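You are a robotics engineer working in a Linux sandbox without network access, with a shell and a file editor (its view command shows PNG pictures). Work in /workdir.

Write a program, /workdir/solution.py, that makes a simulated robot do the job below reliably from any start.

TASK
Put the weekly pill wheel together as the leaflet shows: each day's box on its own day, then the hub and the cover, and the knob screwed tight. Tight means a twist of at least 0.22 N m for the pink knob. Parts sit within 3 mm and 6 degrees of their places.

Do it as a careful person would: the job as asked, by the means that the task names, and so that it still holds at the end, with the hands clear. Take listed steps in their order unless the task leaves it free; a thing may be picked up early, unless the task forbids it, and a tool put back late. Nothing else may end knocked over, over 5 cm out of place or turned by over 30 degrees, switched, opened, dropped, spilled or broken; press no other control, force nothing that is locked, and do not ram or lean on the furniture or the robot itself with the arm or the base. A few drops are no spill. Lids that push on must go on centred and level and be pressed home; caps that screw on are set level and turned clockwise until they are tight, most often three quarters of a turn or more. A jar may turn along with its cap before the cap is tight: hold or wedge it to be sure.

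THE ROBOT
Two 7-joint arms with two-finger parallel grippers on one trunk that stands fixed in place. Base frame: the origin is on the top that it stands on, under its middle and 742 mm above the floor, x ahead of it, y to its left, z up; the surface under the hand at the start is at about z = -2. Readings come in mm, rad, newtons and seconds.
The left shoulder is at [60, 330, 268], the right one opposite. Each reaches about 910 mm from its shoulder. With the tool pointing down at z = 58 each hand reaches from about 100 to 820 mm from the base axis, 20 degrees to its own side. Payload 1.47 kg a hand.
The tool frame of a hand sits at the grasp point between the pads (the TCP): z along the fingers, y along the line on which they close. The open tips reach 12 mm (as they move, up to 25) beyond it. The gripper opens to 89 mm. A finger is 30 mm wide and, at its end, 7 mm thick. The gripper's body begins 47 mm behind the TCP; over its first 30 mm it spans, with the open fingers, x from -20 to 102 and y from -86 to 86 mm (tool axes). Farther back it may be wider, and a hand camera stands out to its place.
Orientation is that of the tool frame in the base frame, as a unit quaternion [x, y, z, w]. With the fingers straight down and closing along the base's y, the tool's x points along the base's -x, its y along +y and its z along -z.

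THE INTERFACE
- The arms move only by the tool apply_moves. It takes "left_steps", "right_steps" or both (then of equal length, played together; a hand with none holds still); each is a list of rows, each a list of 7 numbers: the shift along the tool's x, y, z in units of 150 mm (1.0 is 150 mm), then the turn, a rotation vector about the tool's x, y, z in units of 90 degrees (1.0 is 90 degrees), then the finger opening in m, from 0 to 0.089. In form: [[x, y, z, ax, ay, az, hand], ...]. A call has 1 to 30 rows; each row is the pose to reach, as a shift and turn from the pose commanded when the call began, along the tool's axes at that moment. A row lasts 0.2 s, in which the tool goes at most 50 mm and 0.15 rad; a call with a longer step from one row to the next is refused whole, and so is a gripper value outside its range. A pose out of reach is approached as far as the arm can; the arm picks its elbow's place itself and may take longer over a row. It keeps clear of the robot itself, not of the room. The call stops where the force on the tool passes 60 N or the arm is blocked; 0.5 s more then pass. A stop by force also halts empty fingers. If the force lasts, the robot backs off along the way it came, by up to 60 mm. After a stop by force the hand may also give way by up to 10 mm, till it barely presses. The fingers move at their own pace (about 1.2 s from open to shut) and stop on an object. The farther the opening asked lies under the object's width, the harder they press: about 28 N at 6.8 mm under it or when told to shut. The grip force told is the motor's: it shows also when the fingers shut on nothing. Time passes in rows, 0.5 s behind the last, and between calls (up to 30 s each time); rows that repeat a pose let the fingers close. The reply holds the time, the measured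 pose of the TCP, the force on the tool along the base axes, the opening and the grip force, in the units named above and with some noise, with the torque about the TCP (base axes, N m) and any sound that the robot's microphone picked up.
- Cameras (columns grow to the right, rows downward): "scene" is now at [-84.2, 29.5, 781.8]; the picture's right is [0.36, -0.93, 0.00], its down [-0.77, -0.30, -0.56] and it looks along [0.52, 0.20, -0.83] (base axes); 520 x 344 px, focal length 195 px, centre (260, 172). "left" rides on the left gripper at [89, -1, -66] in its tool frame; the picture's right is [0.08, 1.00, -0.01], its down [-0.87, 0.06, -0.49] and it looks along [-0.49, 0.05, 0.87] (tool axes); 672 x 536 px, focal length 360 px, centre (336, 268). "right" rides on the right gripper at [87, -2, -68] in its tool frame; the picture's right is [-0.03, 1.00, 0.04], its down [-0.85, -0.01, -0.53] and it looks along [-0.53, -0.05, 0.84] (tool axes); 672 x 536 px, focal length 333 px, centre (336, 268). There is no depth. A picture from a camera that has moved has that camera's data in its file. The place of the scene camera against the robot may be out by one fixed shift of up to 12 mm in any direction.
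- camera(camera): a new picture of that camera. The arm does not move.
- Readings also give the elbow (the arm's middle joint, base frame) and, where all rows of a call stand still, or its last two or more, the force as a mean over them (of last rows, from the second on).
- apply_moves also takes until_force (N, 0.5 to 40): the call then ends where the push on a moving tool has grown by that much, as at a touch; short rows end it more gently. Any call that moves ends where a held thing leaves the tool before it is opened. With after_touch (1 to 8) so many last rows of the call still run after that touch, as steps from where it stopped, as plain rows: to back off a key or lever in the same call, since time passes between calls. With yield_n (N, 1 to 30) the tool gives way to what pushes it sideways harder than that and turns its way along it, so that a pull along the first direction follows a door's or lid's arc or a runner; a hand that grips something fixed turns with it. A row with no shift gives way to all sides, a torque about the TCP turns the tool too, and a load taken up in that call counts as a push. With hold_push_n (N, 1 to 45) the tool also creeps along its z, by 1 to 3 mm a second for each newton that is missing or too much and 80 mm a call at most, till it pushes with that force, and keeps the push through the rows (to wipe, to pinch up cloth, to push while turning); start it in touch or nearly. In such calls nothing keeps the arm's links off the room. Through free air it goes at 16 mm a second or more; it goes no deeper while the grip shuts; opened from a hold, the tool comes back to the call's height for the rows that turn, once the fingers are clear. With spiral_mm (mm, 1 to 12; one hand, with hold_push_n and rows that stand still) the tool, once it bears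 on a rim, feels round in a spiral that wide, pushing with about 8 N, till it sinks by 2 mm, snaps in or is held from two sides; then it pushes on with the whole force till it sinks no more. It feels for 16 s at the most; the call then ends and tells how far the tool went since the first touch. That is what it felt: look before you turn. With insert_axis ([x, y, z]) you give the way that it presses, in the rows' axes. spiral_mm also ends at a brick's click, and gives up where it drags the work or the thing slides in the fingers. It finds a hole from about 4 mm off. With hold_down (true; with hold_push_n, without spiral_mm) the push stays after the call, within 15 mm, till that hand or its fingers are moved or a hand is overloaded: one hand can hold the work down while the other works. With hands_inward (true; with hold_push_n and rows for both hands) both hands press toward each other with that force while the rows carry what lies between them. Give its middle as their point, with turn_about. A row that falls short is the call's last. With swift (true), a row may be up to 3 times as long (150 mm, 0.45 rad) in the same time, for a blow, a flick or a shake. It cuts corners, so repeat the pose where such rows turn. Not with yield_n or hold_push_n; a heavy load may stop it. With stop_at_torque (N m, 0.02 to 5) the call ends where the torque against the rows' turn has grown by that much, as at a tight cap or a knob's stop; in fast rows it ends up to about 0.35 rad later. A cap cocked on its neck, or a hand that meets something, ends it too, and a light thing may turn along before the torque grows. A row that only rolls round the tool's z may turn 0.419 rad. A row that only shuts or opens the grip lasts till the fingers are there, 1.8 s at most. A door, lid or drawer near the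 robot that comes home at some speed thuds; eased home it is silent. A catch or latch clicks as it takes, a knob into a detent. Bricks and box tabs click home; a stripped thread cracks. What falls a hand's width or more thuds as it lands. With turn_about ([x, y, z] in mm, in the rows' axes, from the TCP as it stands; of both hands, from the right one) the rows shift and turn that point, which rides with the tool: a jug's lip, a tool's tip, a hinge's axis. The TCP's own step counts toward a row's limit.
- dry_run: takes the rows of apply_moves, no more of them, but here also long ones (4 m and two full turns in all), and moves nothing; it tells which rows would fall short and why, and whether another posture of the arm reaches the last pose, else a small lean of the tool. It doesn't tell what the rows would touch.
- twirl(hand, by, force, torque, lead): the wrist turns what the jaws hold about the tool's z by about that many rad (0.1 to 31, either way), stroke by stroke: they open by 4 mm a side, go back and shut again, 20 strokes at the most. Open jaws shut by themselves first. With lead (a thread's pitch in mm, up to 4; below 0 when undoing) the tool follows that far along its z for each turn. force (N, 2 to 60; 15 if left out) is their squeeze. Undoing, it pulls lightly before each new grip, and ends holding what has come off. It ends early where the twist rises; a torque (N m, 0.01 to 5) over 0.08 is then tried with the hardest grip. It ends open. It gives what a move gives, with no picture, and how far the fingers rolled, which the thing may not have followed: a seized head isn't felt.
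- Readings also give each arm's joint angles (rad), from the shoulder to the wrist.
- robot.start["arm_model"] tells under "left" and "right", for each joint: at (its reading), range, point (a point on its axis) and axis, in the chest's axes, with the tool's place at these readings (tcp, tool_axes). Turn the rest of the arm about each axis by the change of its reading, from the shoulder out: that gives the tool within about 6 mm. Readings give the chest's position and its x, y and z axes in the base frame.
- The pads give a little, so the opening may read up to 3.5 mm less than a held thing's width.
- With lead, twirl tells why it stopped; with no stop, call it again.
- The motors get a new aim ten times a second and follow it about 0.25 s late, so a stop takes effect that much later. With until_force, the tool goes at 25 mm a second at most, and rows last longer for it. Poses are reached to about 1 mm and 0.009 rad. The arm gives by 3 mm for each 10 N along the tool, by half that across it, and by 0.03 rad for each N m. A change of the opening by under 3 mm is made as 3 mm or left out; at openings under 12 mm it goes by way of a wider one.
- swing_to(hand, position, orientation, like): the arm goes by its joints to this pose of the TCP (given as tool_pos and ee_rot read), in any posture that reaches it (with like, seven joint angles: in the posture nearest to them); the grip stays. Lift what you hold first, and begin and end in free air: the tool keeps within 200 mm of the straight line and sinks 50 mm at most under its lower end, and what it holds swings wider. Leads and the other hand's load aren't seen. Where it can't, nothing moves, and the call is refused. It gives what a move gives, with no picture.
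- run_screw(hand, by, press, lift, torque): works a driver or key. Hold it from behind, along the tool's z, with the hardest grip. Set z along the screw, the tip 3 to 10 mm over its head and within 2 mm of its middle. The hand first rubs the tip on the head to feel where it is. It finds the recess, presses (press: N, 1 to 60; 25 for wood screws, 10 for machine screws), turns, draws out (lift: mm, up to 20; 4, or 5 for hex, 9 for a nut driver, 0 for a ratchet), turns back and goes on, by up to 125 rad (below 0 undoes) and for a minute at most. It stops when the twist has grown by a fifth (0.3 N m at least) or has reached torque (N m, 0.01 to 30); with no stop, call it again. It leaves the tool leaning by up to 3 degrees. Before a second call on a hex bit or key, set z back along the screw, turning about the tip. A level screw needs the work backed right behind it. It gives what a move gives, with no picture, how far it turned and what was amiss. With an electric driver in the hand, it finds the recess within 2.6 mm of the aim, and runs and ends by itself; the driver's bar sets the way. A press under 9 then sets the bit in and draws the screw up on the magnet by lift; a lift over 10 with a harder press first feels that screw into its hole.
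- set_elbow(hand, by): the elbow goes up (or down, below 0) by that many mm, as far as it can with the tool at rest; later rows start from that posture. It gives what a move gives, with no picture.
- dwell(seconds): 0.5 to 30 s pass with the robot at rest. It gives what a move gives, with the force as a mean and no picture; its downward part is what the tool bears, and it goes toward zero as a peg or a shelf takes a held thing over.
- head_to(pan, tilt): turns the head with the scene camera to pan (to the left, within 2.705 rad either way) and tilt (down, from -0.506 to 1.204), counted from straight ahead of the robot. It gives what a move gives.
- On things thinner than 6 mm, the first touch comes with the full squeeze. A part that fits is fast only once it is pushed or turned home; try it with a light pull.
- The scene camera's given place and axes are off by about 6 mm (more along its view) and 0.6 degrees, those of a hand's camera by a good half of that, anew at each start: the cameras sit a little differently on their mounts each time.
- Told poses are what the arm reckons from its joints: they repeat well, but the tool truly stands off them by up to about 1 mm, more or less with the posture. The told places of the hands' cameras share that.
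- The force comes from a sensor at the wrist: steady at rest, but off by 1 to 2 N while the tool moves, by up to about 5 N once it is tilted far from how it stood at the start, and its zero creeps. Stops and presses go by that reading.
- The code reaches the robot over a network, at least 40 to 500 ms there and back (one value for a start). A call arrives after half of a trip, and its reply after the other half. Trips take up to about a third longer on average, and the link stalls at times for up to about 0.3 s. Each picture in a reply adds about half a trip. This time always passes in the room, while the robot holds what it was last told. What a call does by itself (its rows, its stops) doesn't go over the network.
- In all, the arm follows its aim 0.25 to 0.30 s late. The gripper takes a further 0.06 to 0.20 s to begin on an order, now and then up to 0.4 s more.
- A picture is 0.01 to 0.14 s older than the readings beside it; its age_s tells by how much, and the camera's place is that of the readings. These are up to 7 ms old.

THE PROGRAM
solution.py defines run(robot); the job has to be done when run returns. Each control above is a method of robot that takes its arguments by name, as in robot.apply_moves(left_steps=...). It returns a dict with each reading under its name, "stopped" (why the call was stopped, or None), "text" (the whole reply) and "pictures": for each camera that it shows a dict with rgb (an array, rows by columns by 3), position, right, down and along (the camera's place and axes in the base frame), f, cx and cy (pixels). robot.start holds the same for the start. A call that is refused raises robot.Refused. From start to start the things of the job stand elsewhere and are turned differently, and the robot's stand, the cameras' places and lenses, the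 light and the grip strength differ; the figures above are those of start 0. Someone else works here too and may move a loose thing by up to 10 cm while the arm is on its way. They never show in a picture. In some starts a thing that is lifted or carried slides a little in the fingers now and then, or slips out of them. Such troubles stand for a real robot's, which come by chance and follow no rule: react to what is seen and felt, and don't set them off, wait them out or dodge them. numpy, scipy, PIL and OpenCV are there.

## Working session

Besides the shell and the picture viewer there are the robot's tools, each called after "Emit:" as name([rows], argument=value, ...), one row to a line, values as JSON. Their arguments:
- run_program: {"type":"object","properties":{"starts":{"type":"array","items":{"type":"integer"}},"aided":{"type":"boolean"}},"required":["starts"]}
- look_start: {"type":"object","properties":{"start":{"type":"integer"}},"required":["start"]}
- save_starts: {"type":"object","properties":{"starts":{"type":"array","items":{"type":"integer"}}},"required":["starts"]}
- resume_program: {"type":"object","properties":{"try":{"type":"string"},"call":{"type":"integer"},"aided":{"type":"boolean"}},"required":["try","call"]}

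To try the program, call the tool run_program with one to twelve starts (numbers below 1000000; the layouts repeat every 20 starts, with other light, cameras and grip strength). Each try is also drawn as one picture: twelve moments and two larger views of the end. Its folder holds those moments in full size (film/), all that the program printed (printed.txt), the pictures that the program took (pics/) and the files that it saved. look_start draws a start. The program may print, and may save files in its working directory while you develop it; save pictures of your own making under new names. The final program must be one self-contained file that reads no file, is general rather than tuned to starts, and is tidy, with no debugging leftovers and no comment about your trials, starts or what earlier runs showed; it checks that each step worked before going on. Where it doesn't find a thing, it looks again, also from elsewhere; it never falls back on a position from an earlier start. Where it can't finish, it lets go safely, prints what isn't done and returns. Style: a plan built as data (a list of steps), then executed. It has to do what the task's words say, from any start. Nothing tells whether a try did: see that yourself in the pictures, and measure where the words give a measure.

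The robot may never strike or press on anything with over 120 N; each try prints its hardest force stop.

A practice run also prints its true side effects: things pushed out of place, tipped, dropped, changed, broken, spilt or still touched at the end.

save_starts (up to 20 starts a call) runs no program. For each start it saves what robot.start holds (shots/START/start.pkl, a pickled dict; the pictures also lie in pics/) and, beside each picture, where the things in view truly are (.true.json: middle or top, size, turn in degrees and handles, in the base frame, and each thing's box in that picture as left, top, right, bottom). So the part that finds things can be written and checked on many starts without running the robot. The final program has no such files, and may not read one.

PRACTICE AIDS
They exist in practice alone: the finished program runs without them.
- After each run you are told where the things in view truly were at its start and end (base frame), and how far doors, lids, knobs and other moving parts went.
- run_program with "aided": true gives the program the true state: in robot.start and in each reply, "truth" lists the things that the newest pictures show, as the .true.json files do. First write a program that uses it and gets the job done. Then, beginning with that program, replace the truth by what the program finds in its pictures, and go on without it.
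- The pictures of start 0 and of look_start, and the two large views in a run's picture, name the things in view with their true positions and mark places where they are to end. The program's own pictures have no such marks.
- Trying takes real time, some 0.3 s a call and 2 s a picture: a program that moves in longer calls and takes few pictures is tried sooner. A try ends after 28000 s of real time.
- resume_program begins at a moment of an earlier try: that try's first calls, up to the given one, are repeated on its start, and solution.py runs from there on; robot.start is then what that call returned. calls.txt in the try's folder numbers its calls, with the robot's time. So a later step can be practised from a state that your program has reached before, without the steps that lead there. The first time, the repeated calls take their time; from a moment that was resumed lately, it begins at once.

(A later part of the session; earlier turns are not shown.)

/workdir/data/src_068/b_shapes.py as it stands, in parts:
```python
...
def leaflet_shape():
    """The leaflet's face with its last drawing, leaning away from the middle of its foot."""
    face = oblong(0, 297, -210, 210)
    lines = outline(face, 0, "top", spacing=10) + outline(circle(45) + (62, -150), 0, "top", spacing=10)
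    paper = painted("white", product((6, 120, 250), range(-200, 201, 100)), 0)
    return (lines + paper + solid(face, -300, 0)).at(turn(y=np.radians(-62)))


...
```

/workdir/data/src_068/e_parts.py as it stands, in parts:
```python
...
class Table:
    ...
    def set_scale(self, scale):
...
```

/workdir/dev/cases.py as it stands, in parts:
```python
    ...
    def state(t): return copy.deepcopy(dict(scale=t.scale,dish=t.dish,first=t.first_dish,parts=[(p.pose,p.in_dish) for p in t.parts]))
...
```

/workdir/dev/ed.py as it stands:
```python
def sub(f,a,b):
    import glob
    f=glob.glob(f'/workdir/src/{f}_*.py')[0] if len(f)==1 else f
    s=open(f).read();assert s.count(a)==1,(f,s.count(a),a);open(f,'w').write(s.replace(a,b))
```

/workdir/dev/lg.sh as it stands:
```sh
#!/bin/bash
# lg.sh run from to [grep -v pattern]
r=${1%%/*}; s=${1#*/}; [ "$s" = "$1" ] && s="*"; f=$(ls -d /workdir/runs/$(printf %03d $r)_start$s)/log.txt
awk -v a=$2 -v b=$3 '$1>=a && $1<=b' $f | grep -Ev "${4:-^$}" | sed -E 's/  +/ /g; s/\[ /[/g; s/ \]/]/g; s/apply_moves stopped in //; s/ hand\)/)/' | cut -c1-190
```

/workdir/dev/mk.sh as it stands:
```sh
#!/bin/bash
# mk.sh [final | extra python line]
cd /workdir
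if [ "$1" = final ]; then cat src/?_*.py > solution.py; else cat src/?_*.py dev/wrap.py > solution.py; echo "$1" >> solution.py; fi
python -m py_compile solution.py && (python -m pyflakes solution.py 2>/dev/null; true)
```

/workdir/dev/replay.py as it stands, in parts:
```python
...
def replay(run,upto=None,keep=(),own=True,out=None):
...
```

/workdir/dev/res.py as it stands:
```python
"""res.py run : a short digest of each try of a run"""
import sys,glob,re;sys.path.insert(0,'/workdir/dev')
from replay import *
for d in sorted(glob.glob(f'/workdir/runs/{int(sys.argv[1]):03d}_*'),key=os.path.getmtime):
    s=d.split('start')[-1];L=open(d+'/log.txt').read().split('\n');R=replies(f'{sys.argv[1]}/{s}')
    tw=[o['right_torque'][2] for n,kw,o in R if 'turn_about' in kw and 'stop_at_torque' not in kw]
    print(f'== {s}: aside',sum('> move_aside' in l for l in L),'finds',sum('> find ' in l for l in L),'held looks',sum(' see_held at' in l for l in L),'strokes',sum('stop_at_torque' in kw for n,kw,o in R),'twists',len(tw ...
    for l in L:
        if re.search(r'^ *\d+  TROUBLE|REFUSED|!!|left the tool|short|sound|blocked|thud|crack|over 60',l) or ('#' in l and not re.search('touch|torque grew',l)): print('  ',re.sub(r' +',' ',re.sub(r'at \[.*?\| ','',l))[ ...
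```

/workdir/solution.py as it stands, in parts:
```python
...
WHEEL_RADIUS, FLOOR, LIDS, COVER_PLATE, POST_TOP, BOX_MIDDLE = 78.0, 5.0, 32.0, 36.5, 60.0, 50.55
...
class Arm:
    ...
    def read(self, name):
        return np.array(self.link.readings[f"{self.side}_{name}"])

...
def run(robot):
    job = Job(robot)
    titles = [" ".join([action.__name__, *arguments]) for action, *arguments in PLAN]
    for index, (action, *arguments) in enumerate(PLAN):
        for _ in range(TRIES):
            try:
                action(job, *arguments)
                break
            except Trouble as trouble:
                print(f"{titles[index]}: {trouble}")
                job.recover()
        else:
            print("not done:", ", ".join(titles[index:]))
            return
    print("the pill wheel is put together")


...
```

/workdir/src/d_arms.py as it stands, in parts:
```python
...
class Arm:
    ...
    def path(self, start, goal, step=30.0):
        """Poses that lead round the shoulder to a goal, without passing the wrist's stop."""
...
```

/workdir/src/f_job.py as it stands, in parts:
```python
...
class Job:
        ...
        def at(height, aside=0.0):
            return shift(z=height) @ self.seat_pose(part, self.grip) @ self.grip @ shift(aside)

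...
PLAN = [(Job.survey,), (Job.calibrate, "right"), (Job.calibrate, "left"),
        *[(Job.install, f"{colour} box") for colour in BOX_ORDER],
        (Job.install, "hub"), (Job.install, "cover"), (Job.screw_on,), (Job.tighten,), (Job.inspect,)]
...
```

```bash
cd /workdir && cat src/b_shapes.py src/c_vision.py
```

```text
# ---------------------------------------------------------------------------------- shapes

class Shape:
    """What a camera can see of a thing.

    samples: for each a point, the direction of its edge and, on a round flank, the normal.
    kinds: for each sample a spot's colour, or "top" (an edge that shows from all sides), "foot" (one that is
    easily mistaken for those behind it) or "edge".
    solids: convex bodies, each given by its bounding planes.
    """
    EDGES = ("top", "edge", "foot")

    def __init__(self, samples=(), kinds="edge", solids=()):
        self.samples = np.reshape(samples, (-1, 3, 4))
        self.kinds, self.solids = np.broadcast_to(kinds, len(self.samples)), list(solids)

    def __add__(self, other):
        return Shape(np.r_[self.samples, other.samples], np.r_[self.kinds, other.kinds], self.solids + other.solids)

    def at(self, pose):
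        back = inv(pose)
        return Shape(self.samples @ pose.T, self.kinds, [planes @ back for planes in self.solids])

    @property
    def plain(self):
        chosen = np.isin(self.kinds, ("top", "edge"))
        return Shape(self.samples[chosen], self.kinds[chosen], self.solids)

    @property
    def edges(self):
        return self.samples[np.isin(self.kinds, self.EDGES)]

    @property
    def spots(self):
        return {kind: self.samples[self.kinds == kind] for kind in np.setdiff1d(self.kinds, self.EDGES)}

    def distance(self, points):
        """About how far each point lies outside the solids."""
        return np.min([np.full(len(points), 999.0)] + [(points @ planes.T).max(1) for planes in self.solids], axis=0)


def outline(corners, z, kind="edge", spacing=2.5):
    """Edge samples round a level polygon."""
    samples = []
    for a, b in zip(corners, np.roll(corners, -1, axis=0)):
        count = max(1, round(norm(b - a) / spacing))
        samples += [[[*(a + (b - a) * (i + 0.5) / count), z, 1], [*unit(b - a), 0, 0], [0] * 4] for i in range(count)]
    return Shape(samples, kind)


def uprights(corners, low, high, flank=False):
    """Upright edges at a polygon's corners; those of a round flank show only against the background."""
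    return Shape([[[*corner, z, 1], [0, 0, 1, 0], [*unit(corner) * flank, 0, 0]]
                  for corner in corners for z in np.arange(low + 2, high - 1, 3.0)])


def painted(colour, places, z):
    return Shape([[[x, y, z, 1], [0] * 4, [0] * 4] for x, y in places], colour)


def solid(corners, low, high):
    normals = unit(np.roll(corners, -1, axis=0) - corners) @ [[0, -1], [1, 0]]
    sides = np.c_[normals, np.zeros(len(corners)), -(normals * corners).sum(1)]
    return Shape(solids=[np.r_[sides, [[0, 0, 1, -high], [0, 0, -1, low]]]])


def circle(radius, count=36):
    angles = np.arange(count) * 2 * np.pi / count
    return np.c_[np.cos(angles), np.sin(angles)] * radius / np.cos(np.pi / count)


def oblong(x0, x1, y0, y1):
    return np.array([[x0, y0], [x1, y0], [x1, y1], [x0, y1]], float)


def drum(radius, low, high):
    return uprights(circle(radius), low, high, flank=True) + solid(circle(radius, 18), low, high)


def ground(height):
    return Shape(solids=[np.array([[0, 0, 1, -height]])])


# The wheel at its nominal size; its true size is measured. The days run clockwise from Monday, along x.
DAYS = ("red", "orange", "yellow", "green", "teal", "blue", "purple")
SECTOR = 2 * np.pi / len(DAYS)
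WHEEL_RADIUS, FLOOR, LIDS, COVER_PLATE, POST_TOP, BOX_MIDDLE = 78.0, 5.0, 32.0, 36.5, 60.0, 50.55
BESIDE_LETTERS = [(35, 0), (39, 8), (39, -8), (44, 0), (45, 13), (45, -13), (66, 13), (66, -13)]


def wedge(inner, outer, inset):
    """A day's outline: flat inside, round outside, its sides set in from the rays between the days."""
    half_width = inner * np.tan(SECTOR / 2) - inset / np.cos(SECTOR / 2)
    angles = np.linspace(-1, 1, 9) * (SECTOR / 2 - np.arcsin(inset / outer))
    return np.r_[[[inner, -half_width]], outer * np.c_[np.cos(angles), np.sin(angles)], [[inner, half_width]]]


def day_turn(colour):
    return turn(z=-SECTOR * DAYS.index(colour))


def label_shape(colour):
    """A day's coloured label on the dish's floor."""
    return (outline(wedge(31, 71.6, 4.1), 5.1, "top") + painted(colour, BESIDE_LETTERS, 5.1)).at(day_turn(colour))


def dish_shape():
    shape = outline(circle(77.7, 96), 15.1) + outline(circle(24.2, 60), 13) + outline(circle(3.1, 12), POST_TOP)
    shape += drum(4, FLOOR, POST_TOP - 1.5) + solid(circle(77, 21), -40, FLOOR - 1)
    for day in range(7):
        shape += solid(oblong(24.3, 26.3, -12, 12), 0, 13).at(turn(z=day * SECTOR))
        shape += solid(oblong(26, 75, -1, 1), 0, 13).at(turn(z=(day + 0.5) * SECTOR))
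    for third in range(21):
        shape += solid(oblong(74.3, 77.3, -11.7, 11.7), 0, 14.5).at(turn(z=third * SECTOR / 3))
    return shape


def box_shape(colour):
    corners = wedge(27.6, 73.5, 1.9)
    shape = outline(corners, 27, "top") + outline(corners, 1, "foot") + uprights(corners[[0, 1, -2, -1]], 2, 24)
    return (shape + solid(corners, 0, 27) + painted(colour, BESIDE_LETTERS, 27)).at(shift(-BOX_MIDDLE))


def box_marks(colour):
    """What tells a box's faces apart: the letters on the lid, the seam under it, and the plain bottom."""
    corners, letters = wedge(27.6, 73.5, 1.9), list(product((54, 59), range(-12, 13, 6)))
    lid = painted("print", letters, 27) + outline(corners, 23)
    bottom = painted("plain", letters, 0) + painted(colour, BESIDE_LETTERS, 0)
    return (lid + bottom + outline(corners, 12, colour, spacing=10)).at(shift(-BOX_MIDDLE))


def hub_shape():
    return outline(circle(13), 28, "top") + outline(circle(6, 18), 28, "top") + outline(circle(13), 0) + drum(13, 0, 28)


def hub_marks():
    return outline(circle(6, 18), 0)


def cover_shape():
    boss = outline(circle(19), 22, "top") + outline(circle(4.5, 18), 22, "top") + solid(circle(19, 18), 10, 22)
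    return boss + outline(circle(77.8, 48), 6, "top", spacing=10) + outline(circle(75.2, 48), 6, spacing=10)


def knob_shape():
    top = outline(circle(12.9, 18), 21, "top", spacing=5) + outline(circle(16), 18, "top")
    body = outline(circle(16), 0.3) + drum(16, 0, 18) + solid(circle(13, 18), 0, 21)
    return top + painted("pink", circle(13, 8), 21) + body


def knob_marks():
    hole = outline(circle(4, 12), 0) + painted("print", circle(4, 8), 0) + painted("pink", circle(11, 8), 0)
    return hole + painted("plain", circle(4, 8), 21) + painted("pink", circle(16, 16), 9)


def leaflet_shape():
    """The leaflet's face with its last drawing, leaning away from the middle of its foot."""
    face = oblong(0, 297, -210, 210)
    lines = outline(face, 0, "top", spacing=10) + outline(circle(45) + (62, -150), 0, "top", spacing=10)
    paper = painted("white", product((6, 120, 250), range(-200, 201, 100)), 0)
    return (lines + paper + solid(face, -300, 0)).at(turn(y=np.radians(-62)))


def finger_shape(gap):
    tip, pad = tip_reach(gap), gap / 2
    finger = solid(oblong(-15, 15, pad, pad + 14), tip - 42, tip) + solid(oblong(-18, 18, pad + 4, 86), -50, tip - 20)
    return finger + finger.at(turn(z=np.pi))


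# ---------------------------------------------------------------------------------- seeing

HUES = {"red": (335, 385), "orange": (16, 47), "yellow": (35, 78), "green": (80, 152), "teal": (144, 199),
        "blue": (191, 245), "purple": (245, 322), "pink": (290, 372)}


class View:
    """A picture. correction is where its camera was found to sit, from where it is said to."""

    def __init__(self, picture, correction=np.eye(4), fingers=Shape()):
        axes = Rotation.from_matrix(np.transpose([picture["right"], picture["down"], picture["along"]]))
        self.pose = shift(*picture["position"]) @ turn(*axes.as_rotvec()) @ correction
        self.focal, self.centre = picture["f"], np.array([picture["cx"], picture["cy"]]) - 0.5
        self.image = cv2.GaussianBlur(np.float32(picture["rgb"]), (0, 0), 0.7)
        self.size, self.fingers = np.array(self.image.shape[1::-1]), fingers
        self.slopes = [cv2.Sobel(self.image, -1, 1, 0) / 8, cv2.Sobel(self.image, -1, 0, 1) / 8]
        self.glare = ((self.image / 255) ** 8).mean(2)

    @cached_property
    def grain(self):
        """Near a clear edge the cosine and sine of twice its normal's angle, elsewhere about zero."""
        u, v = self.slopes
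        parts = np.dstack([part.sum(2) for part in (u * u - v * v, 2 * u * v, u * u + v * v)])
        parts = cv2.GaussianBlur(parts, (0, 0), 1.0)
        return parts[..., :2] / (parts[..., 2:] + 50)

    @cached_property
    def colours(self):
        """For each colour how surely a pixel has it. The hues of wood count fully only where they are rich."""
        hue, saturation, value = cv2.split(cv2.cvtColor(self.image, cv2.COLOR_RGB2HSV))
        sure = np.clip(saturation * value / 20 - 0.5, 0, 1)
        sure *= np.where((hue > 5) & (hue < 72), np.clip(saturation / 0.75, 0, 1), 1)
        masks = {name: sure * np.interp(hue, (low, low + 8, high - 8, high), (0, 1, 1, 0), period=360)
                 for name, (low, high) in HUES.items()}
        masks["orange"] = np.maximum(masks["orange"], masks["yellow"] * (value > 250))
        plain = 1 / (1 + cv2.GaussianBlur(np.square(self.slopes).sum((0, 3)), (0, 0), 1.5) / 150)
        edgy, aligned = (cv2.GaussianBlur(table, (0, 0), 9) for table in (norm(self.grain, axis=2), self.grain))
        return {**masks, "white": np.float32((saturation < 0.3) & (value > 130)), "plain": plain, "print": 1 - plain,
                "gray": (saturation < 0.3) * np.minimum(3 * (edgy - norm(aligned, axis=2)), 1)}

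    def pixels(self, points):
        local = points @ inv(self.pose).T
        return local[..., :2] / np.maximum(local[..., 2:3], 1) * self.focal + self.centre

    def shows(self, pixels, margin=3):
        return ((pixels > margin) & (pixels < self.size - 1 - margin)).all(-1)

    def look_up(self, table, pixels):
        column, row = np.moveaxis(np.clip(pixels + 0.5, 0, self.size - 1).astype(int), -1, 0)
        return table[row, column] * self.shows(pixels, 0)

    def trace(self, points, directions):
        """Where edge samples fall in the picture, and their normals there."""
        pixels = self.pixels(points)
        return pixels, unit(self.pixels(points + directions) - pixels) @ [[0, -1], [1, 0]]

    def unhidden(self, samples, solids):
        points, directions, flanks = samples.swapaxes(0, 1)
        rays = unit(self.pose[:, 3] - points)
        aslant = norm(np.cross(rays[:, :3], unit(directions)[:, :3]), axis=1)
        clear = self.shows(self.pixels(points)) & (abs((rays * flanks).sum(1)) <= 0.09 * aslant)
        for planes in solids + self.fingers.solids:
            rate = rays @ planes.T
            cut = (0.6 - points @ planes.T) / np.where(rate == 0, 1e-9, rate)
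            enter, leave = np.where(rate < 0, cut, -np.inf).max(1), np.where(rate >= 0, cut, np.inf).min(1)
            clear &= (enter > leave) | (leave < 3) | ((enter < 0) & flanks.any(1) & (leave < 12))
        return clear

    def nearest_edges(self, pixels, normals, reach):
        """For each sample the way along its normal to the likeliest edge, and how clear that is (0 to 1)."""
        ways = np.arange(-reach - 0.5, reach + 0.6, 0.5)
        lines = np.float32(pixels[:, None] + normals[:, None] * ways[:, None])
        strength = norm(sum(cv2.remap(slope, lines, None, cv2.INTER_CUBIC) * share[:, None, None]
                            for slope, share in zip(self.slopes, normals.T)), axis=2)
        before, here, after = strength[:, :-2], strength[:, 1:-1], strength[:, 2:]
        clarity = (here > before) * (here >= after) * here ** 2 / (here ** 2 + 25)
        peaks = ways[1:-1] + 0.25 * (after - before) / np.maximum(2 * here - before - after, 1e-6) * (clarity > 0)
        best = np.arange(len(pixels)), (clarity * here ** 0.3 * np.exp(-(peaks / reach) ** 2)).argmax(1)
        return peaks[best], clarity[best]


class Fit:
    """A shape's pose, drawn from a guess to the edges in some views.

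    leeway says how far the guess may be out: three shifts and three turns in its own axes and,
    if given, a figure for the size and six more for the camera's pose. change holds what was found for them,
    and last the pixels by which glaring white spreads over its edges.
    support is the share of the unhidden samples that lie on an edge, colour that of the spots with their colour.
    """

    def __init__(self, views, shape, guess, leeway, hiders=Shape(), reaches=(), camera_shift=(0, 0, 0)):
        self.shape, self.hiders, self.guess = shape, hiders, guess
        self.change, self.support, self.colour = np.r_[np.zeros(7), camera_shift, np.zeros(4)], 0.0, 0.0
        leeway = np.r_[leeway, np.zeros(13 - len(leeway)), 1] + 1e-9
        amounts = self.change / leeway
        zoom = views[0].focal / apart(views[0].pose, guess)
        for reach in reaches or np.geomspace(max(3, 3 * zoom), max(1.5, 0.7 * zoom), 4):
            slopes, misses, clarity = map(np.concatenate, zip(*(self.measure(view, reach) for view in views)))
            if len(misses) < 30:
                return
            slopes = slopes * leeway
            wanted = misses + slopes @ amounts
            for spread in np.geomspace(reach, 0.8, 8):
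                weighted = slopes.T * clarity / (1 + (misses / spread) ** 2) ** 2
                amounts = np.linalg.solve(weighted @ slopes + np.eye(14), weighted @ wanted)
                amounts[13] = np.clip(amounts[13], 0, 2)
                misses = wanted - slopes @ amounts
            self.change = amounts * leeway
        self.support = np.mean(clarity * np.exp(-misses ** 2 / (0.7 + 0.15 * zoom ** 2)))
        self.colour = self.colour_match(views[0])

    @property
    def score(self):
        return self.support * self.colour

    def is_good(self, least_support):
        return self.support > least_support and self.colour > 0.3

    @property
    def pose(self):
        return self.guess @ nudge(self.change)

    def placed(self, view, change):
        return view.pose @ inv(view.pose @ nudge(change[7:])) @ self.guess @ nudge(change) @ grow(1 + change[6])

    def measure(self, view, reach):
        """How the samples move with each unknown, how far they miss their edges, and how clear these are."""
        here = self.shape.at(self.placed(view, self.change))
        clear = view.unhidden(here.edges, here.solids + self.hiders.solids)
        if not clear.any():
            return np.zeros((0, 14)), np.zeros(0), np.zeros(0)
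        pixels, normals = view.trace(here.edges[clear, 0], here.edges[clear, 1])
        points = self.shape.edges[clear, 0]
        moved = [view.pixels(points @ self.placed(view, self.change + step).T) for step in 1e-4 * np.eye(13, 14)]
        behind, ahead = (view.look_up(view.glare, pixels + way * normals) for way in (-3, 3))
        slopes = np.c_[((moved - pixels) * normals).sum(2).T / 1e-4, behind - ahead]
        misses, clarity = view.nearest_edges(pixels + self.change[13] * slopes[:, 13:] * normals, normals, reach)
        telling = (clarity > 0.5) | (np.minimum(behind, ahead) < 0.6)
        return slopes[telling], misses[telling], clarity[telling]

    def colour_match(self, view):
        here, matches = self.shape.at(self.placed(view, self.change)), [1.0]
        for colour, spots in here.spots.items():
            spots = spots[view.unhidden(spots, here.solids + self.hiders.solids)]
            matches += list(view.look_up(view.colours[colour], view.pixels(spots[:, 0])))
        return np.mean(matches)


def distinct(poses, points, spacing, count):
    """The first few poses that differ by more than a spacing in where they put some points."""
    chosen = []
    while len(poses) and len(chosen) < count:
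        chosen.append(poses[0])
        poses = poses[norm((poses - poses[0]) @ points.T, axis=1).max(1) > spacing]
    return chosen


def likeliest(view, shape, around, reach, swing, step, count):
    """The best few on a grid of poses, shifted by up to reach in a pose's xy plane and turned by up to swing."""
    def steps(most, size):
        return np.arange(-round(most / size), round(most / size) + 1) * size

    edges, spots = shape.samples[shape.kinds == "top"], shape.spots
    edges = edges[::1 + len(edges) // 150]
    blur = 0.35 * step * view.focal / apart(view.pose, around)
    grain = cv2.GaussianBlur(view.grain, (0, 0), blur) @ [1, 1j]
    places = around @ np.array([shift(x, y) for x, y in product(steps(reach, step), repeat=2)])
    places = places[view.shows(view.pixels(places[:, :, 3]), -40)]
    kept, scores = [], []
    for angle in steps(swing, step / norm(edges[:, 0, :2], axis=1).mean()):
        poses = (places @ turn(z=angle)).swapaxes(1, 2)
        score = np.mean([view.look_up(view.colours[colour], view.pixels(spot[:, 0] @ poses)).mean(1)
                         for colour, spot in spots.items()] or [np.ones(len(poses))], axis=0)
        likely = score >= 0.5 * score.max(initial=0)
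        poses, score = poses[likely], np.sqrt(score[likely])
        pixels, normals = view.trace(edges[:, 0] @ poses, edges[:, 1] @ poses)
        score *= (view.look_up(grain, pixels) * (normals @ [1, -1j]) ** 2).real.mean(1)
        best = np.argsort(-score)[:200]
        kept.append(poses[best].swapaxes(1, 2))
        scores.append(score[best])
    return distinct(np.concatenate(kept)[np.argsort(-np.concatenate(scores))], edges[::8, 0], 4 * step, count)


def seek(view, shape, around, reach, swing, step, leeway, hiders=Shape(), count=2):
    """Fits of a shape near a pose, the best first: a rough search, a fine one, then drawn to the edges."""
    fine = min(step / 2, 2.5 * apart(view.pose, around) / view.focal)
    guesses = [around]
    for rough in likeliest(view, shape, around, reach, swing, step, count):
        guesses += likeliest(view, shape, rough, step, min(swing, 0.12), fine, 1)
    return sorted((Fit([view], shape, guess, leeway, hiders) for guess in guesses), key=lambda fit: -fit.score)


def likeness(view, shape, colour, poses, blur):
    """How well a convex shape round its origin matches a picture's edges and colour, at each of many poses."""
    points, directions, flanks = shape.edges[::4].swapaxes(0, 1)
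    eyes, faces = inv(poses) @ view.pose[:, 3], shape.solids[0]
    shown = (eyes @ faces.T > 0) @ (faces @ points.T > -1.2) & (abs(unit(eyes) @ flanks.T) < 0.15)
    pixels, normals = view.trace(points @ poses.swapaxes(1, 2), directions @ poses.swapaxes(1, 2))
    grain, paint = (cv2.GaussianBlur(table, (0, 0), blur) for table in (view.grain, view.colours[colour]))
    edges = (view.look_up(grain @ [1, 1j], pixels) * (normals @ [1, -1j]) ** 2).real
    filled = view.look_up(paint, 0.85 * pixels + 0.15 * pixels.mean(1, keepdims=True))
    return filled.mean(1) * (0.3 + (edges * shown).sum(1) / (shown.sum(1) + 3))


def patches(views, colour, table_height, count):
    """The places over the table at which the views most agree on a small patch of a colour."""
    x, y, z = np.mgrid[60:640:4.0, -640:640:4.0, 4:61:8.0]
    grid = np.stack([x, y, z + table_height, np.ones(x.shape)], axis=-1)
    agreed = np.mean([view.look_up(view.colours[colour] - 0.4, view.pixels(grid)) + 0.4 for view in views], 0) ** 3
    agreed = gaussian_filter(agreed, (3, 3, 1)) - gaussian_filter(agreed, (12, 12, 1))
    peaks = agreed == maximum_filter(agreed, 11)
    return grid[peaks][np.argsort(-agreed[peaks])[:count], :3]


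def seek_any_way_up(views, shape, colour, place):
    """Likely poses of a shape near a place: tried at random, then again and again round the best so far."""
    random, poses = np.random.default_rng(int(views[0].image.sum())), shift(*place)[None]
    for count, reach, swing in [(12000, 8, 9), *((30, 4 * share, 0.2 * share) for share in np.linspace(1, 0.2, 7))]:
        poses = np.repeat(poses, count, axis=0)
        poses[:, :3, 3] += random.normal(0, reach, (len(poses), 3))
        poses[:, :3, :3] = poses[:, :3, :3] @ Rotation.from_rotvec(random.normal(0, swing, (len(poses), 3))).as_matrix()
        scores = sum(likeness(view, shape, colour, poses, 1 + reach / 4) for view in views)
        poses = distinct(poses[np.argsort(-scores)], shape.edges[::16, 0], 8, 60)
    return poses[:8]
```

```bash
cd /workdir && cat > /tmp/e.py <<'E'
exec(open('dev/ed.py').read())
sub('b','WHEEL_RADIUS, FLOOR, LIDS, COVER_PLATE, POST_TOP, BOX_MIDDLE = 78.0, 5.0, 32.0, 36.5, 60.0, 50.55','WHEEL_RADIUS, FLOOR, COVER_PLATE, POST_TOP, BOX_MIDDLE = 78.0, 5.0, 36.5, 60.0, 50.55')
sub('f','            except Trouble as trouble:\n','            except (Trouble, ValueError) as trouble:\n')
E
python /tmp/e.py; python dev/unused.py; dev/mk.sh "$(cat dev/inject.py)"$'\n'"_inject(0.3)"; tail -2 solution.py
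```

```text
unused def run
long lines [] 1448
    Job.carry, Arm.play = c2, p2
_inject(0.3)
```

Emit:
run_program(starts=[2052], aided=true)

```text
start 2052: the program ran to its end; ended at 918 s after 482 calls; force stops 0; side effects: none; picture: runs/069_start2052/film.png
truly, at the start (base frame, mm): pill wheel dish middle [410.0, 34.0, 27.0], turned -10.0 degrees; red day box middle [377.0, 291.0, 15.0], turned -119.0 degrees; orange day box middle [441.0, 295.0, 15.0], turned -164.0 degrees; yellow day box middle [299.0, 238.0, 15.0], turned 53.0 degrees; green day box middle [316.0, 319.0, 15.0], turned -7.0 degrees; teal day box middle [431.0, 374.0, 15.0], turned -87.0 degrees; blue day box middle [374.0, 210.0, 15.0], turned -35.0 degrees; purple day box middle [453.0, 220.0, 15.0], turned 121.0 degrees; gray hub middle [296.0, -305.0, 16.0], turned 43.0 degrees; clear cover middle [349.0, -205.0, 13.0], turned 98.0 degrees; pink knob middle [360.0, -310.0, 13.0], turned 107.0 degrees; day box tray middle [390.0, 303.0, 4.0], turned -103.0 degrees; pill wheel leaflet middle [607.0, -26.0, 131.0], turned -92.0 degrees; cover tray middle [338.0, -240.0, 4.0], turned -96.0 degrees
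truly, at the end (base frame, mm): pill wheel dish middle [404.0, 35.0, 27.0], turned -33.0 degrees; red day box middle [378.0, -7.0, 16.0], turned -33.0 degrees; orange day box middle [356.0, 30.0, 16.0], turned -85.0 degrees; yellow day box middle [371.0, 70.0, 16.0], turned -136.0 degrees; green day box middle [411.0, 83.0, 16.0], turned 173.0 degrees; teal day box middle [446.0, 59.0, 16.0], turned 121.0 degrees; blue day box middle [450.0, 17.0, 16.0], turned 70.0 degrees; purple day box middle [420.0, -13.0, 16.0], turned 19.0 degrees; gray hub middle [404.0, 34.0, 17.0], turned 66.0 degrees; clear cover middle [405.0, 34.0, 35.0], turned 91.0 degrees; pink knob middle [404.0, 35.0, 55.0], turned 68.0 degrees; day box tray middle [390.0, 303.0, 4.0], turned -103.0 degrees; cover tray middle [338.0, -240.0, 4.0], turned -96.0 degrees; blue pajama top middle [392.0, 583.0, 28.0], its own corners (two of the hem, then the upper outer ends) [[418.0, 590.0, 10.0], [396.0, 601.0, 0.0], [339.0, 675.0, -1.0], [411.0, 481.0, 14.0]], the middle of its top edge [340.0, 569.0, 0.0], 22% lying open
install red box: the fingers missed the red box
install hub: the hub slipped out of the fingers
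knob tightened with 0.33 N m
the pill wheel is put together
```

```bash
cd /workdir && python dev/res.py 69; n=$(grep -n "fingers missed" runs/069_start2052/log.txt | head -1 | awk '{print $2}'); dev/lg.sh 69 $((n-10)) $((n+14)); ls dev; sed -n 1,60p dev/wrap.py | cut -c1-200
```

```text
== 2052: aside 0 finds 4 held looks 27 strokes 18 twists 36 [0.27, 0.32, 0.28, -0.03, 0.23, 0.1, 0.3, -0.02]
    109 TROUBLE install the fingers missed the red box
    202 check_seats gre!![1.7 1.52 0.09] blu[ 0.18 -0. 0.01] at [459.1 35. 3. ] tilt 0.0/0 err [ 0.1 -0. 0. ] -0.4 scores 89/100 88/100
    243 # DROPPED hub [313.0, -290.0, 16.0] 0 from dish 336
    243 TROUBLE install the hub slipped out of the fingers
 102 track_dish True at [411. 33.4 -1.7] tilt 0.0/0 err [-0. 0.4 0.3] 0.4 yaw -9.0 scores 89/100
 102 check_seats at [411. 33.4 -1.7] tilt 0.0/0 err [-0. 0.4 0.3] 0.4 yaw -9.0 | ora[0.47 -0.03 0.01] at [369.1 9. 3.1] tilt 0.0/0 err [0.1 0. 0.1] -0.5 scores 91/100 90/100 89/100
 102 > install red box t=191.5
 105 spot red box True at [377.1 291.3 2.7] tilt 0.0/0 err [0.1 0.3 -0.3] 0.3 scores 85/100 48/84
 109 TROUBLE pick the fingers missed the red box
 109 TROUBLE install the fingers missed the red box
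 109 > recover t=202.5
 110 > find_dish left t=204.4
 113 track_dish True at [411.2 33.5 -1.8] tilt 0.0/0 err [0.2 0.5 0.2] 0.3 yaw -9.0 scores 83/95
 113 > install red box t=207.8
 116 spot red box False none (true ([454.0, 295.0, 15.0], 0)) scores 10/11 8/11 7/11
 116 > find red box t=213.2
 119 track_dish True at [411.4 33.3 -1.7] tilt 0.0/0 err [0.4 0.3 0.3] 0.4 yaw -9.0 scores 82/90
 121 track_dish True at [411.3 33.5 -1.7] tilt 0.0/0 err [0.3 0.5 0.3] 0.2 yaw -9.0 scores 88/100 45/98
 123 track_dish True at [411.2 33.3 -1.8] tilt 0.0/0 err [0.2 0.3 0.2] 0.3 yaw -9.0 scores 85/96
aid1.py
aided_run.py
aided_v1.py
base.py
cases.py
clear.py
crop.py
dist.py
ed.py
ev.py
evp.py
exp1.py
exp2.py
fric.py
full_test.py
held_data.py
held_test.py
hues.py
inject.py
knob10.py
knob11.py
knob12.py
knob2.py
knob3.py
knob4.py
knob5.py
knob6.py
knob7.py
knob8.py
knob9.py
lg.sh
m1.py
m2.py
m3.py
mk.sh
mk2.sh
mont.py
motion.py
moves.py
off.py
pic.py
probe.py
quality.py
replay.py
res.py
right.py
right2.py
rl.sh
scatter.py
shove.py
sides.py
slides.py
summ.py
t1.py
t2.py
t3.py
t4.py
t5.py
t6.py
t7.py
t8.py
tum.py
tum1.py
tum2.py
tum3.py
tum4.py
tum5.py
tumble_data.py
tw.py
two.sh
unused.py
vis0.py
wrap.py


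# ======== development wrapper
import pickle as _pk, time as _time, traceback as _tb
np.set_printoptions(suppress=True, precision=2, linewidth=250)
_run = run
class _G: n = 0; T = {}; out = None; depth = 0; fits = []; pic = 0; t = 0; stop_after = None; views = {}
def _log(*a):
    print(f'{_G.n:4d} ' + ' ' * _G.depth + ' '.join(f'{x:.2f}' if isinstance(x, (float, np.floating)) else str(x) for x in a), file=_G.out, flush=True)
class _Rec:
    def __init__(s, robot):
        s.r, s.start, s.Refused = robot, robot.start, robot.Refused; s.f = None if getattr(robot, 'replay', 0) is True else open('replies.pkl', 'wb'); s.note('start', {}, robot.start)
    def note(s, name, kw, o):
        if isinstance(o, dict):
            for x in o.get('truth', []): _G.T[x['name']] = x
            o = {**o, 'pictures': {k: {**p, 'rgb': None} for k, p in o.get('pictures', {}).items()}}
        if s.f: _pk.dump((name, kw, o), s.f); s.f.flush()
    def __getattr__(s, name):
        def f(**kw):
            _G.n += 1
            try: o = getattr(s.r, name)(**kw)
            except s.Refused as e: s.note(name, kw, str(e)); _log('REFUSED', name, str(e)[:200]); raise
            s.note(name, kw, o); _G.t = o.get('t', _G.t)
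            ex = {k: v for k, v in o.items() if k not in {'taken', 'stopped', 'text', 't', 'truth', 'pictures', 'arm_model', 'chest position', 'chest axes', 'head pan, tilt'} and not k.startswith(('le
            ex = {k: v for k, v in ex.items() if not k.startswith('stopped in') and 'so far' not in k}
            if ex or o['stopped']: _log('#', name, (o['stopped'] or '').replace('the force on the tool changed by as much as was asked', 'touch').split(';')[0][:90], str(ex or '')[:220])
            return o
        return f
def _tn(p): return {'hub': 'gray hub', 'cover': 'clear cover', 'knob': 'pink knob', 'dish': 'pill wheel dish'}.get(p, p.replace(' box', ' day box'))
def _err(name, pose, h=0):
    x = _G.T.get(_tn(name))
    if pose is None: return f'none (true {x and (x["centre"], x["tilt"])})'
    s = f'at {pose[:3, 3].round(1)} tilt {np.degrees(tilt(pose)):.1f}'
    if not x: return s + f' yaw {np.degrees(bearing(pose[:, 0])):.1f}'
    return s + f'/{x["tilt"]} err {np.r_[(pose @ shift(z=h / 2))[:2, 3] - x["centre"][:2], pose[2, 3] - x["foot_top_z"][0]].round(1)}' + (f' {np.degrees(wrap(bearing(pose[:, 0]) - np.radians(x["yaw"] 
def _hook(cls, name, after=None, quiet=False):
    g = getattr(cls, name)
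    def f(self, *a, **k):
        if not quiet: _log('>', name, *[getattr(x, 'name', getattr(x, 'side', x if isinstance(x, str) else '')) for x in a], f't={_G.t}')
        _G.depth += 1; m = len(_G.fits)
        try: r = g(self, *a, **k)
        except Trouble as e: _log('TROUBLE', name, e); raise
        finally: _G.depth -= 1
        if after: _log(' ', name, *after(self, r, *a), 'scores', ' '.join(dict.fromkeys(f'{x.support * 100:.0f}/{x.colour * 100:.0f}' for x in sorted(_G.fits[m:], key=lambda x: -x.score)[:4]))) if len
        return r
    f.__name__ = name; setattr(cls, name, f)
_fi = Fit.__init__
def _fit(self, views, *a, **k):
    _fi(self, views, *a, **k); self.n = _G.n; _G.fits.append(self)
    if _G.n in _G.views: self.views = views
Fit.__init__ = _fit
for _n in 'survey install screw_on tighten inspect recover find find_dish move_aside set_down brace'.split(): _hook(Job, _n)
_hook(Job, 'calibrate', lambda s, r, side: [s.table.scale * 156, _G.T.get(_tn('dish'), {}).get('size'), _err('dish', s.table.dish), getattr(s, side).camera_correction[:3, 3], _G.fits[-1].score])
_hook(Job, 'pick', lambda s, r, p, g: [p.name, 'lean', tilt(p.arm.pose @ DOWN), 'w', round(g.width), 'to', tilt(p.most_upright(g.tool)), g.direct, 'roll', p.arm.roll(p.arm.pose), 'gap', p.arm.gap - g.
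_hook(Job, 'see_held', lambda s, r, a: [_err(s.held.name, a.pose @ inv(s.grip), s.held.height), 'in tool', inv(s.grip)[:3, 3].round(1), 'misfit', np.array(s.held.misfit(inv(s.table.dish) @ a.pose @ in
_hook(Job, 'see_knob', lambda s, r, *a: [r, _err('knob', s.table.knob.pose)], True)
_hook(Arm, 'twist', lambda s, r, *a: [r, 'F', s.read('wrist_force'), 'T', s.read('torque'), [_G.T.get(_tn(n), {}).get('yaw') for n in ('knob', 'dish')]], True)
_hook(Table, 'spot', lambda s, r, v, p, *a: [p.name, r, _err(p.name, p.pose if r else None, p.height)], True)
_hook(Table, 'spot_any_way_up', lambda s, r, v, p: [p.name, r, _err(p.name, p.pose, p.height)], True)
_hook(Table, 'track_dish', lambda s, r, *a: [r, _err('dish', s.dish)], True)
```

```bash
cd /workdir && sed -n '60,$p' dev/wrap.py | cut -c1-260; cat dev/tum5.py | head -20 | cut -c1-220
```

```text
_hook(Table, 'track_dish', lambda s, r, *a: [r, _err('dish', s.dish)], True)
_hook(Table, 'spot_dish', lambda s, r, *a: [r, _err('dish', s.dish)], True)
_hook(Table, 'spot_leaflet', lambda s, r, *a: [r, (s.leaflet_pose @ shift(96.5))[:3, 3], np.degrees(bearing(s.leaflet_pose[:, 0])) - 90, [_G.T.get('pill wheel leaflet', {}).get(k) for k in ('centre', 'yaw')]], True)
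_hook(Table, 'clear_place', lambda s, r, *a: [r[:3, 3]], True)
_hook(Table, 'check_seats', lambda s, r, v, ps: [_err('dish', s.dish), '|', *[f'{p.name[:3]}{"" if p.in_dish is not None else "!!"}{np.array(p.misfit(inv(s.dish) @ p.pose)) if p.pose is not None else None}' for p in ps if p is ps[-1] or p.in_dish is None], _er
def _collect():
    pick, see, seqs = Job.pick, Job.see_held, []
    def p2(s, part, g): pick(s, part, g); seqs.append(dict(name=part.name, scale=part.scale, grip=s.grip.copy(), looks=[]))
    def s2(s, arm):
        part = s.held
        try: return see(s, arm)
        finally:
            seqs[-1]['looks'].append(dict(n=_G.n, side=arm.side, corr=arm.camera_correction.copy(), tool=arm.pose, gap=arm.gap))
            if s.link.robot.f: _pk.dump(seqs, open('held.pkl', 'wb'))
    Job.pick, Job.see_held = p2, s2
_collect()
PLAN = [(getattr(Job, a.__name__), *r) for a, *r in PLAN]
def run(robot):
    _G.out = _G.out or open('log.txt', 'w'); t = _time.process_time()
    if _G.stop_after: del PLAN[_G.stop_after:]
    try: _run(_Rec(robot))
    except Exception as e: _log(_tb.format_exc()); print('CRASH', repr(e)[:200])
    finally: _log('cpu', _time.process_time() - t)
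exec(open('/workdir/dev/tum.py').read())
ims=[]
for d in sorted(glob.glob('runs/050_start2[01][90]')):
    t,V,T=scene(d);p=t.hub;views=V['right'];mid=shift(z=p.height/2);shape=(p.shape+outline(circle(6,18),0).at(grow(p.scale))).at(inv(mid));c=T['hub']['centre']
    print(norm(patches(views,'gray',t.dish[2,3],12)-c,axis=1).round())
    def sc(g):
        f=Fit(views,shape,g,t.LYING);fs=[Fit([v],shape,f.pose,(1.5,1.5,1.5,.01,.01,.01),reaches=(2.5,1.5)) for v in views];s=[x.score for x in fs if x.support];return sum(s)/(len(s)+.3),f,fs
    for gs in ([shift(*c)@turn(z=a)@turn(x=np.pi/2) for a in np.arange(0,3.1,.2)],seek_any_way_up(views,shape,'gray',c)):
        s,f,fs=max(map(sc,gs),key=lambda r:r[0]);print(round(s,2),np.degrees(tilt(f.pose)).round(),sum(likeness(v,shape,'gray',np.array([f.pose,gs[0]]),1.2) for v in views));ims+=[draw(x,v,150,15) for x,v in zip(fs,views
sheet(ims,8)
```

```bash
cd /workdir && cat > dev/state.py <<'E'
# state.py RUN/START CALL FIRST_STEP LAST_STEP -> python that restores the job's knowledge for resume_program
import sys; sys.path.insert(0,'/workdir/dev')
from replay import *
ns=replay(sys.argv[1],int(sys.argv[2]));j=ns['job'];t=j.table
L=lambda x:None if x is None else np.asarray(x).tolist()
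S=dict(scale=t.scale,dish=L(t.dish),first=L(t.first_dish),lp=L(t.leaflet_pose),arms={a.side:(L(a.camera_correction),float(a.table_height),a.asked_gap) for a in(j.left,j.right)},
  parts=[(L(p.pose),L(p.first_pose),L(p.in_dish),p.arm and p.arm.side) for p in t.parts])
print('_S =',json.dumps(S).replace('null','None'))
print(f'''
_ji = Job.__init__
def _i2(s, r):
    _ji(s, r); t = s.table; A = lambda x: None if x is None else np.array(x)
    t.set_scale(_S['scale']); t.dish, t.first_dish, t.leaflet_pose = A(_S['dish']), A(_S['first']), A(_S['lp']); t.leaflet = leaflet_shape().at(t.leaflet_pose)
    for k, (c, h, g) in _S['arms'].items():
        a = getattr(s, k); a.camera_correction, a.table_height, a.asked_gap, a.is_calibrated = A(c), h, g, True
    for p, (a, b, c, d) in zip(t.parts, _S['parts']): p.pose, p.first_pose, p.in_dish, p.arm = A(a), A(b), A(c), d and getattr(s, d)
Job.__init__ = _i2
PLAN[:] = PLAN[{sys.argv[3]}:{sys.argv[4]}]
''')
E
OMP_NUM_THREADS=1 python dev/state.py 68/2052 116 6 7 > /tmp/st.py; wc /tmp/st.py; head -c 300 /tmp/st.py; sed -n 112,122p runs/068_start2052/calls.txt | cut -c1-120
```

```text
  13  466 6865 /tmp/st.py
install red box: the red box slipped out of the fingers
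_S = {"scale": 0.967429487837363, "dish": [[-0.16561062780918107, 0.9861912187586381, -6.677211694176101e-15, 410.3210253961636], [-0.9861912187586382, -0.16561062780918104, -8.7539244437419e-15, 34.66748395236018], [-9.738860636797212e-15, 5.1112 211.2 s apply_moves
113 212.5 s apply_moves
114 214.1 s swing_to
115 215.7 s apply_moves
116 215.9 s camera
117 218.3 s swing_to
118 218.5 s camera
119 220.9 s swing_to
120 221.1 s camera
121 224.0 s swing_to
122 224.2 s camera
```

```bash
cd /workdir && sed -i '/^install/d' /tmp/st.py && dev/mk.sh "$(cat /tmp/st.py)" && tail -3 solution.py
```

```text
    for p, (a, b, c, d) in zip(t.parts, _S['parts']): p.pose, p.first_pose, p.in_dish, p.arm = A(a), A(b), A(c), d and getattr(s, d)
Job.__init__ = _i2
PLAN[:] = PLAN[6:7]
```

Emit:
resume_program(try="068_start2052", call=115, aided=true)

```text
start 2052: the program ran to its end; ended at 676 s after 190 calls; force stops 0; side effects: none; picture: runs/070_start2052/film.png
truly, at the start (base frame, mm): pill wheel dish middle [410.0, 34.0, 27.0], turned -10.0 degrees; red day box middle [377.0, 291.0, 15.0], turned -119.0 degrees; orange day box middle [441.0, 295.0, 15.0], turned -164.0 degrees; yellow day box middle [299.0, 238.0, 15.0], turned 53.0 degrees; green day box middle [316.0, 319.0, 15.0], turned -7.0 degrees; teal day box middle [431.0, 374.0, 15.0], turned -87.0 degrees; blue day box middle [374.0, 210.0, 15.0], turned -35.0 degrees; purple day box middle [453.0, 220.0, 15.0], turned 121.0 degrees; gray hub middle [296.0, -305.0, 16.0], turned 43.0 degrees; clear cover middle [349.0, -205.0, 13.0], turned 98.0 degrees; pink knob middle [360.0, -310.0, 13.0], turned 107.0 degrees; day box tray middle [390.0, 303.0, 4.0], turned -103.0 degrees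; pill wheel leaflet middle [607.0, -26.0, 131.0], turned -92.0 degrees; cover tray middle [338.0, -240.0, 4.0], turned -96.0 degrees
truly, at the end (base frame, mm): pill wheel dish middle [411.0, 34.0, 27.0], turned -9.0 degrees; red day box middle [394.0, 313.0, 25.0], turned 13.0 degrees; orange day box middle [368.0, 11.0, 16.0], turned -61.0 degrees; yellow day box middle [366.0, 52.0, 16.0], turned -112.0 degrees; green day box middle [397.0, 81.0, 16.0], turned -164.0 degrees; teal day box middle [432.0, 374.0, 15.0], turned -87.0 degrees; blue day box middle [375.0, 210.0, 15.0], turned -35.0 degrees; purple day box middle [454.0, 220.0, 15.0], turned 121.0 degrees; gray hub middle [296.0, -305.0, 16.0], turned 43.0 degrees; clear cover middle [349.0, -205.0, 13.0], turned 98.0 degrees; pink knob middle [360.0, -310.0, 13.0], turned 107.0 degrees; pill wheel leaflet middle [607.0, -26.0, 131.0], turned -92.0 degrees; cover tray middle [338.0, -240.0, 4.0], turned -96.0 degrees; day box tray middle [391.0, 303.0, 4.0], turned -103.0 degrees
install red box: the red box could not be carried to its place
install red box: the red box could not be carried to its place
install red box: the red box could not be carried to its place
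install red box: the red box could not be carried to its place
install red box: the red box could not be carried to its place
install red box: the red box could not be carried to its place
not done: install red box
```

```bash
cd /workdir && dev/lg.sh 70 0 200 'track_dish|> find|> recover|> install|> set_down|TROUBLE (set|move)' | head -70
```

```text
 8 spot_any_way_up red box True at [401.7 274. 24.9] tilt 91.1/90 err [0.1 0.7 24.9] -105.4 scores 93/100 93/79 68/99
 10 clear_place [338. 320. 2.07]
 13 spot red box False none (true ([394.0, 310.0, 25.0], 90)) scores 12/14 10/14
 22 spot_any_way_up red box True at [390.6 323.6 25.2] tilt 90.5/90 err [0.1 1.1 25.2] -99.0 scores 70/100 69/96 68/95
 24 clear_place [346. 386. 2.06]
 27 spot red box True at [393.1 324.2 30.2] tilt 89.8/90 err [2.5 1.5 30.2] -89.5 scores 77/99 77/100 76/100
 31 pick red box lean 0.10 w 26 to 0.77 False roll 0.32 gap -0.12 room 72.21
 31 > move_aside red box t=291.2
 34 # apply_moves {'left hand out of reach, approached as far as the arm can': "row 1 (row 1: the arm would meet the robot's body; short by 3.0 mm and 0.087 rad)"}
 34 TROUBLE install the red box could not be carried to its place
 38 # row 7 (left): touch 
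 52 spot_any_way_up red box True at [390.8 323.8 25.4] tilt 91.2/90 err [0.3 1.2 25.4] -107.4 scores 93/95 66/96
 54 clear_place [346. 386. 2.08]
 57 spot red box True at [392.4 324.1 30.1] tilt 89.7/90 err [1.8 1.5 30.1] -88.0 scores 81/100 80/100 79/100 64/100
 61 pick red box lean 0.11 w 26 to 0.77 False roll 0.32 gap -0.12 room 71.48
 61 > move_aside red box t=362.5
 63 # apply_moves {'left hand out of reach, approached as far as the arm can': "row 20 (row 20: the arm would meet the robot's body; short by 2.0 mm and 0.052 rad)"}
 63 TROUBLE install the red box could not be carried to its place
 66 # row 6 (left): touch 
 80 spot_any_way_up red box True at [390.5 324. 25.4] tilt 91.2/90 err [0. 0.4 25.4] -106.7 scores 67/100 69/96
 82 clear_place [346. 388. 2.09]
 85 spot red box True at [392.2 324.2 30.4] tilt 89.8/90 err [1.6 0.6 30.4] -88.4 scores 79/100 78/100 75/100 64/100
 89 pick red box lean 0.14 w 26 to 0.77 False roll 0.32 gap -0.12 room 69.77
 89 > move_aside red box t=433.2
 91 # apply_moves {'left hand out of reach, approached as far as the arm can': "row 20 (row 20: the arm would meet the robot's body; short by 5.0 mm and 0.157 rad)"}
 91 TROUBLE install the red box could not be carried to its place
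 94 # row 7 (left): touch 
 108 spot_any_way_up red box True at [390.4 324. 25.2] tilt 91.0/90 err [-0.3 0.4 25.2] -105.9 scores 76/100 68/91 64/96
 110 clear_place [346. 386. 2.03]
 113 spot red box True at [393.2 324.8 26.9] tilt 90.2/90 err [2.5 1.2 26.9] -94.1 scores 76/97
 117 pick red box lean 0.25 w 26 to 0.77 False roll 0.30 gap -0.12 room 62.33
 117 > move_aside red box t=502.2
 120 # apply_moves {'left hand out of reach, approached as far as the arm can': "row 2 (row 2: the arm would meet the robot's body; short by 3.0 mm and 0.105 rad)"}
 120 TROUBLE install the red box could not be carried to its place
 125 # row 7 (left): touch 
 139 spot_any_way_up red box True at [390. 325.2 25.2] tilt 91.4/90 err [0.3 0.6 25.2] -109.8 scores 64/96 64/95
 141 clear_place [346. 388. 2.09]
 144 spot red box True at [390.8 325.2 31.3] tilt 90.0/90 err [0.9 0.5 31.3] -90.2 scores 81/100 79/100 70/98
 148 pick red box lean 0.38 w 26 to 0.77 False roll 0.30 gap -0.12 room 31.11
 148 > move_aside red box t=576.3
 150 # apply_moves {'left hand out of reach, approached as far as the arm can': "row 19 (row 19: the arm would meet the robot's body; short by 3.0 mm and 0.105 rad)"}
 150 TROUBLE install the red box could not be carried to its place
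 153 # row 7 (left): touch 
 167 spot_any_way_up red box True at [390.7 325.4 25.3] tilt 91.1/90 err [-0.1 0.7 25.3] -105.0 scores 90/96 92/68 63/97 64/95
 169 clear_place [348. 390. 2.11]
 172 spot red box True at [393.3 325.8 25.9] tilt 90.3/90 err [2.3 1.1 25.9] -95.4 scores 68/87 67/87 66/87
 176 pick red box lean 0.48 w 26 to 0.77 False roll 0.28 gap -0.12 room 31.09
 176 > move_aside red box t=647.3
 179 # apply_moves {'left hand out of reach, approached as far as the arm can': "row 3 (row 3: the arm would meet the robot's body; short by 3.0 mm and 0.087 rad)"}
 179 TROUBLE install the red box could not be carried to its place
 184 # row 7 (left): touch 
 190 cpu 148.38
```

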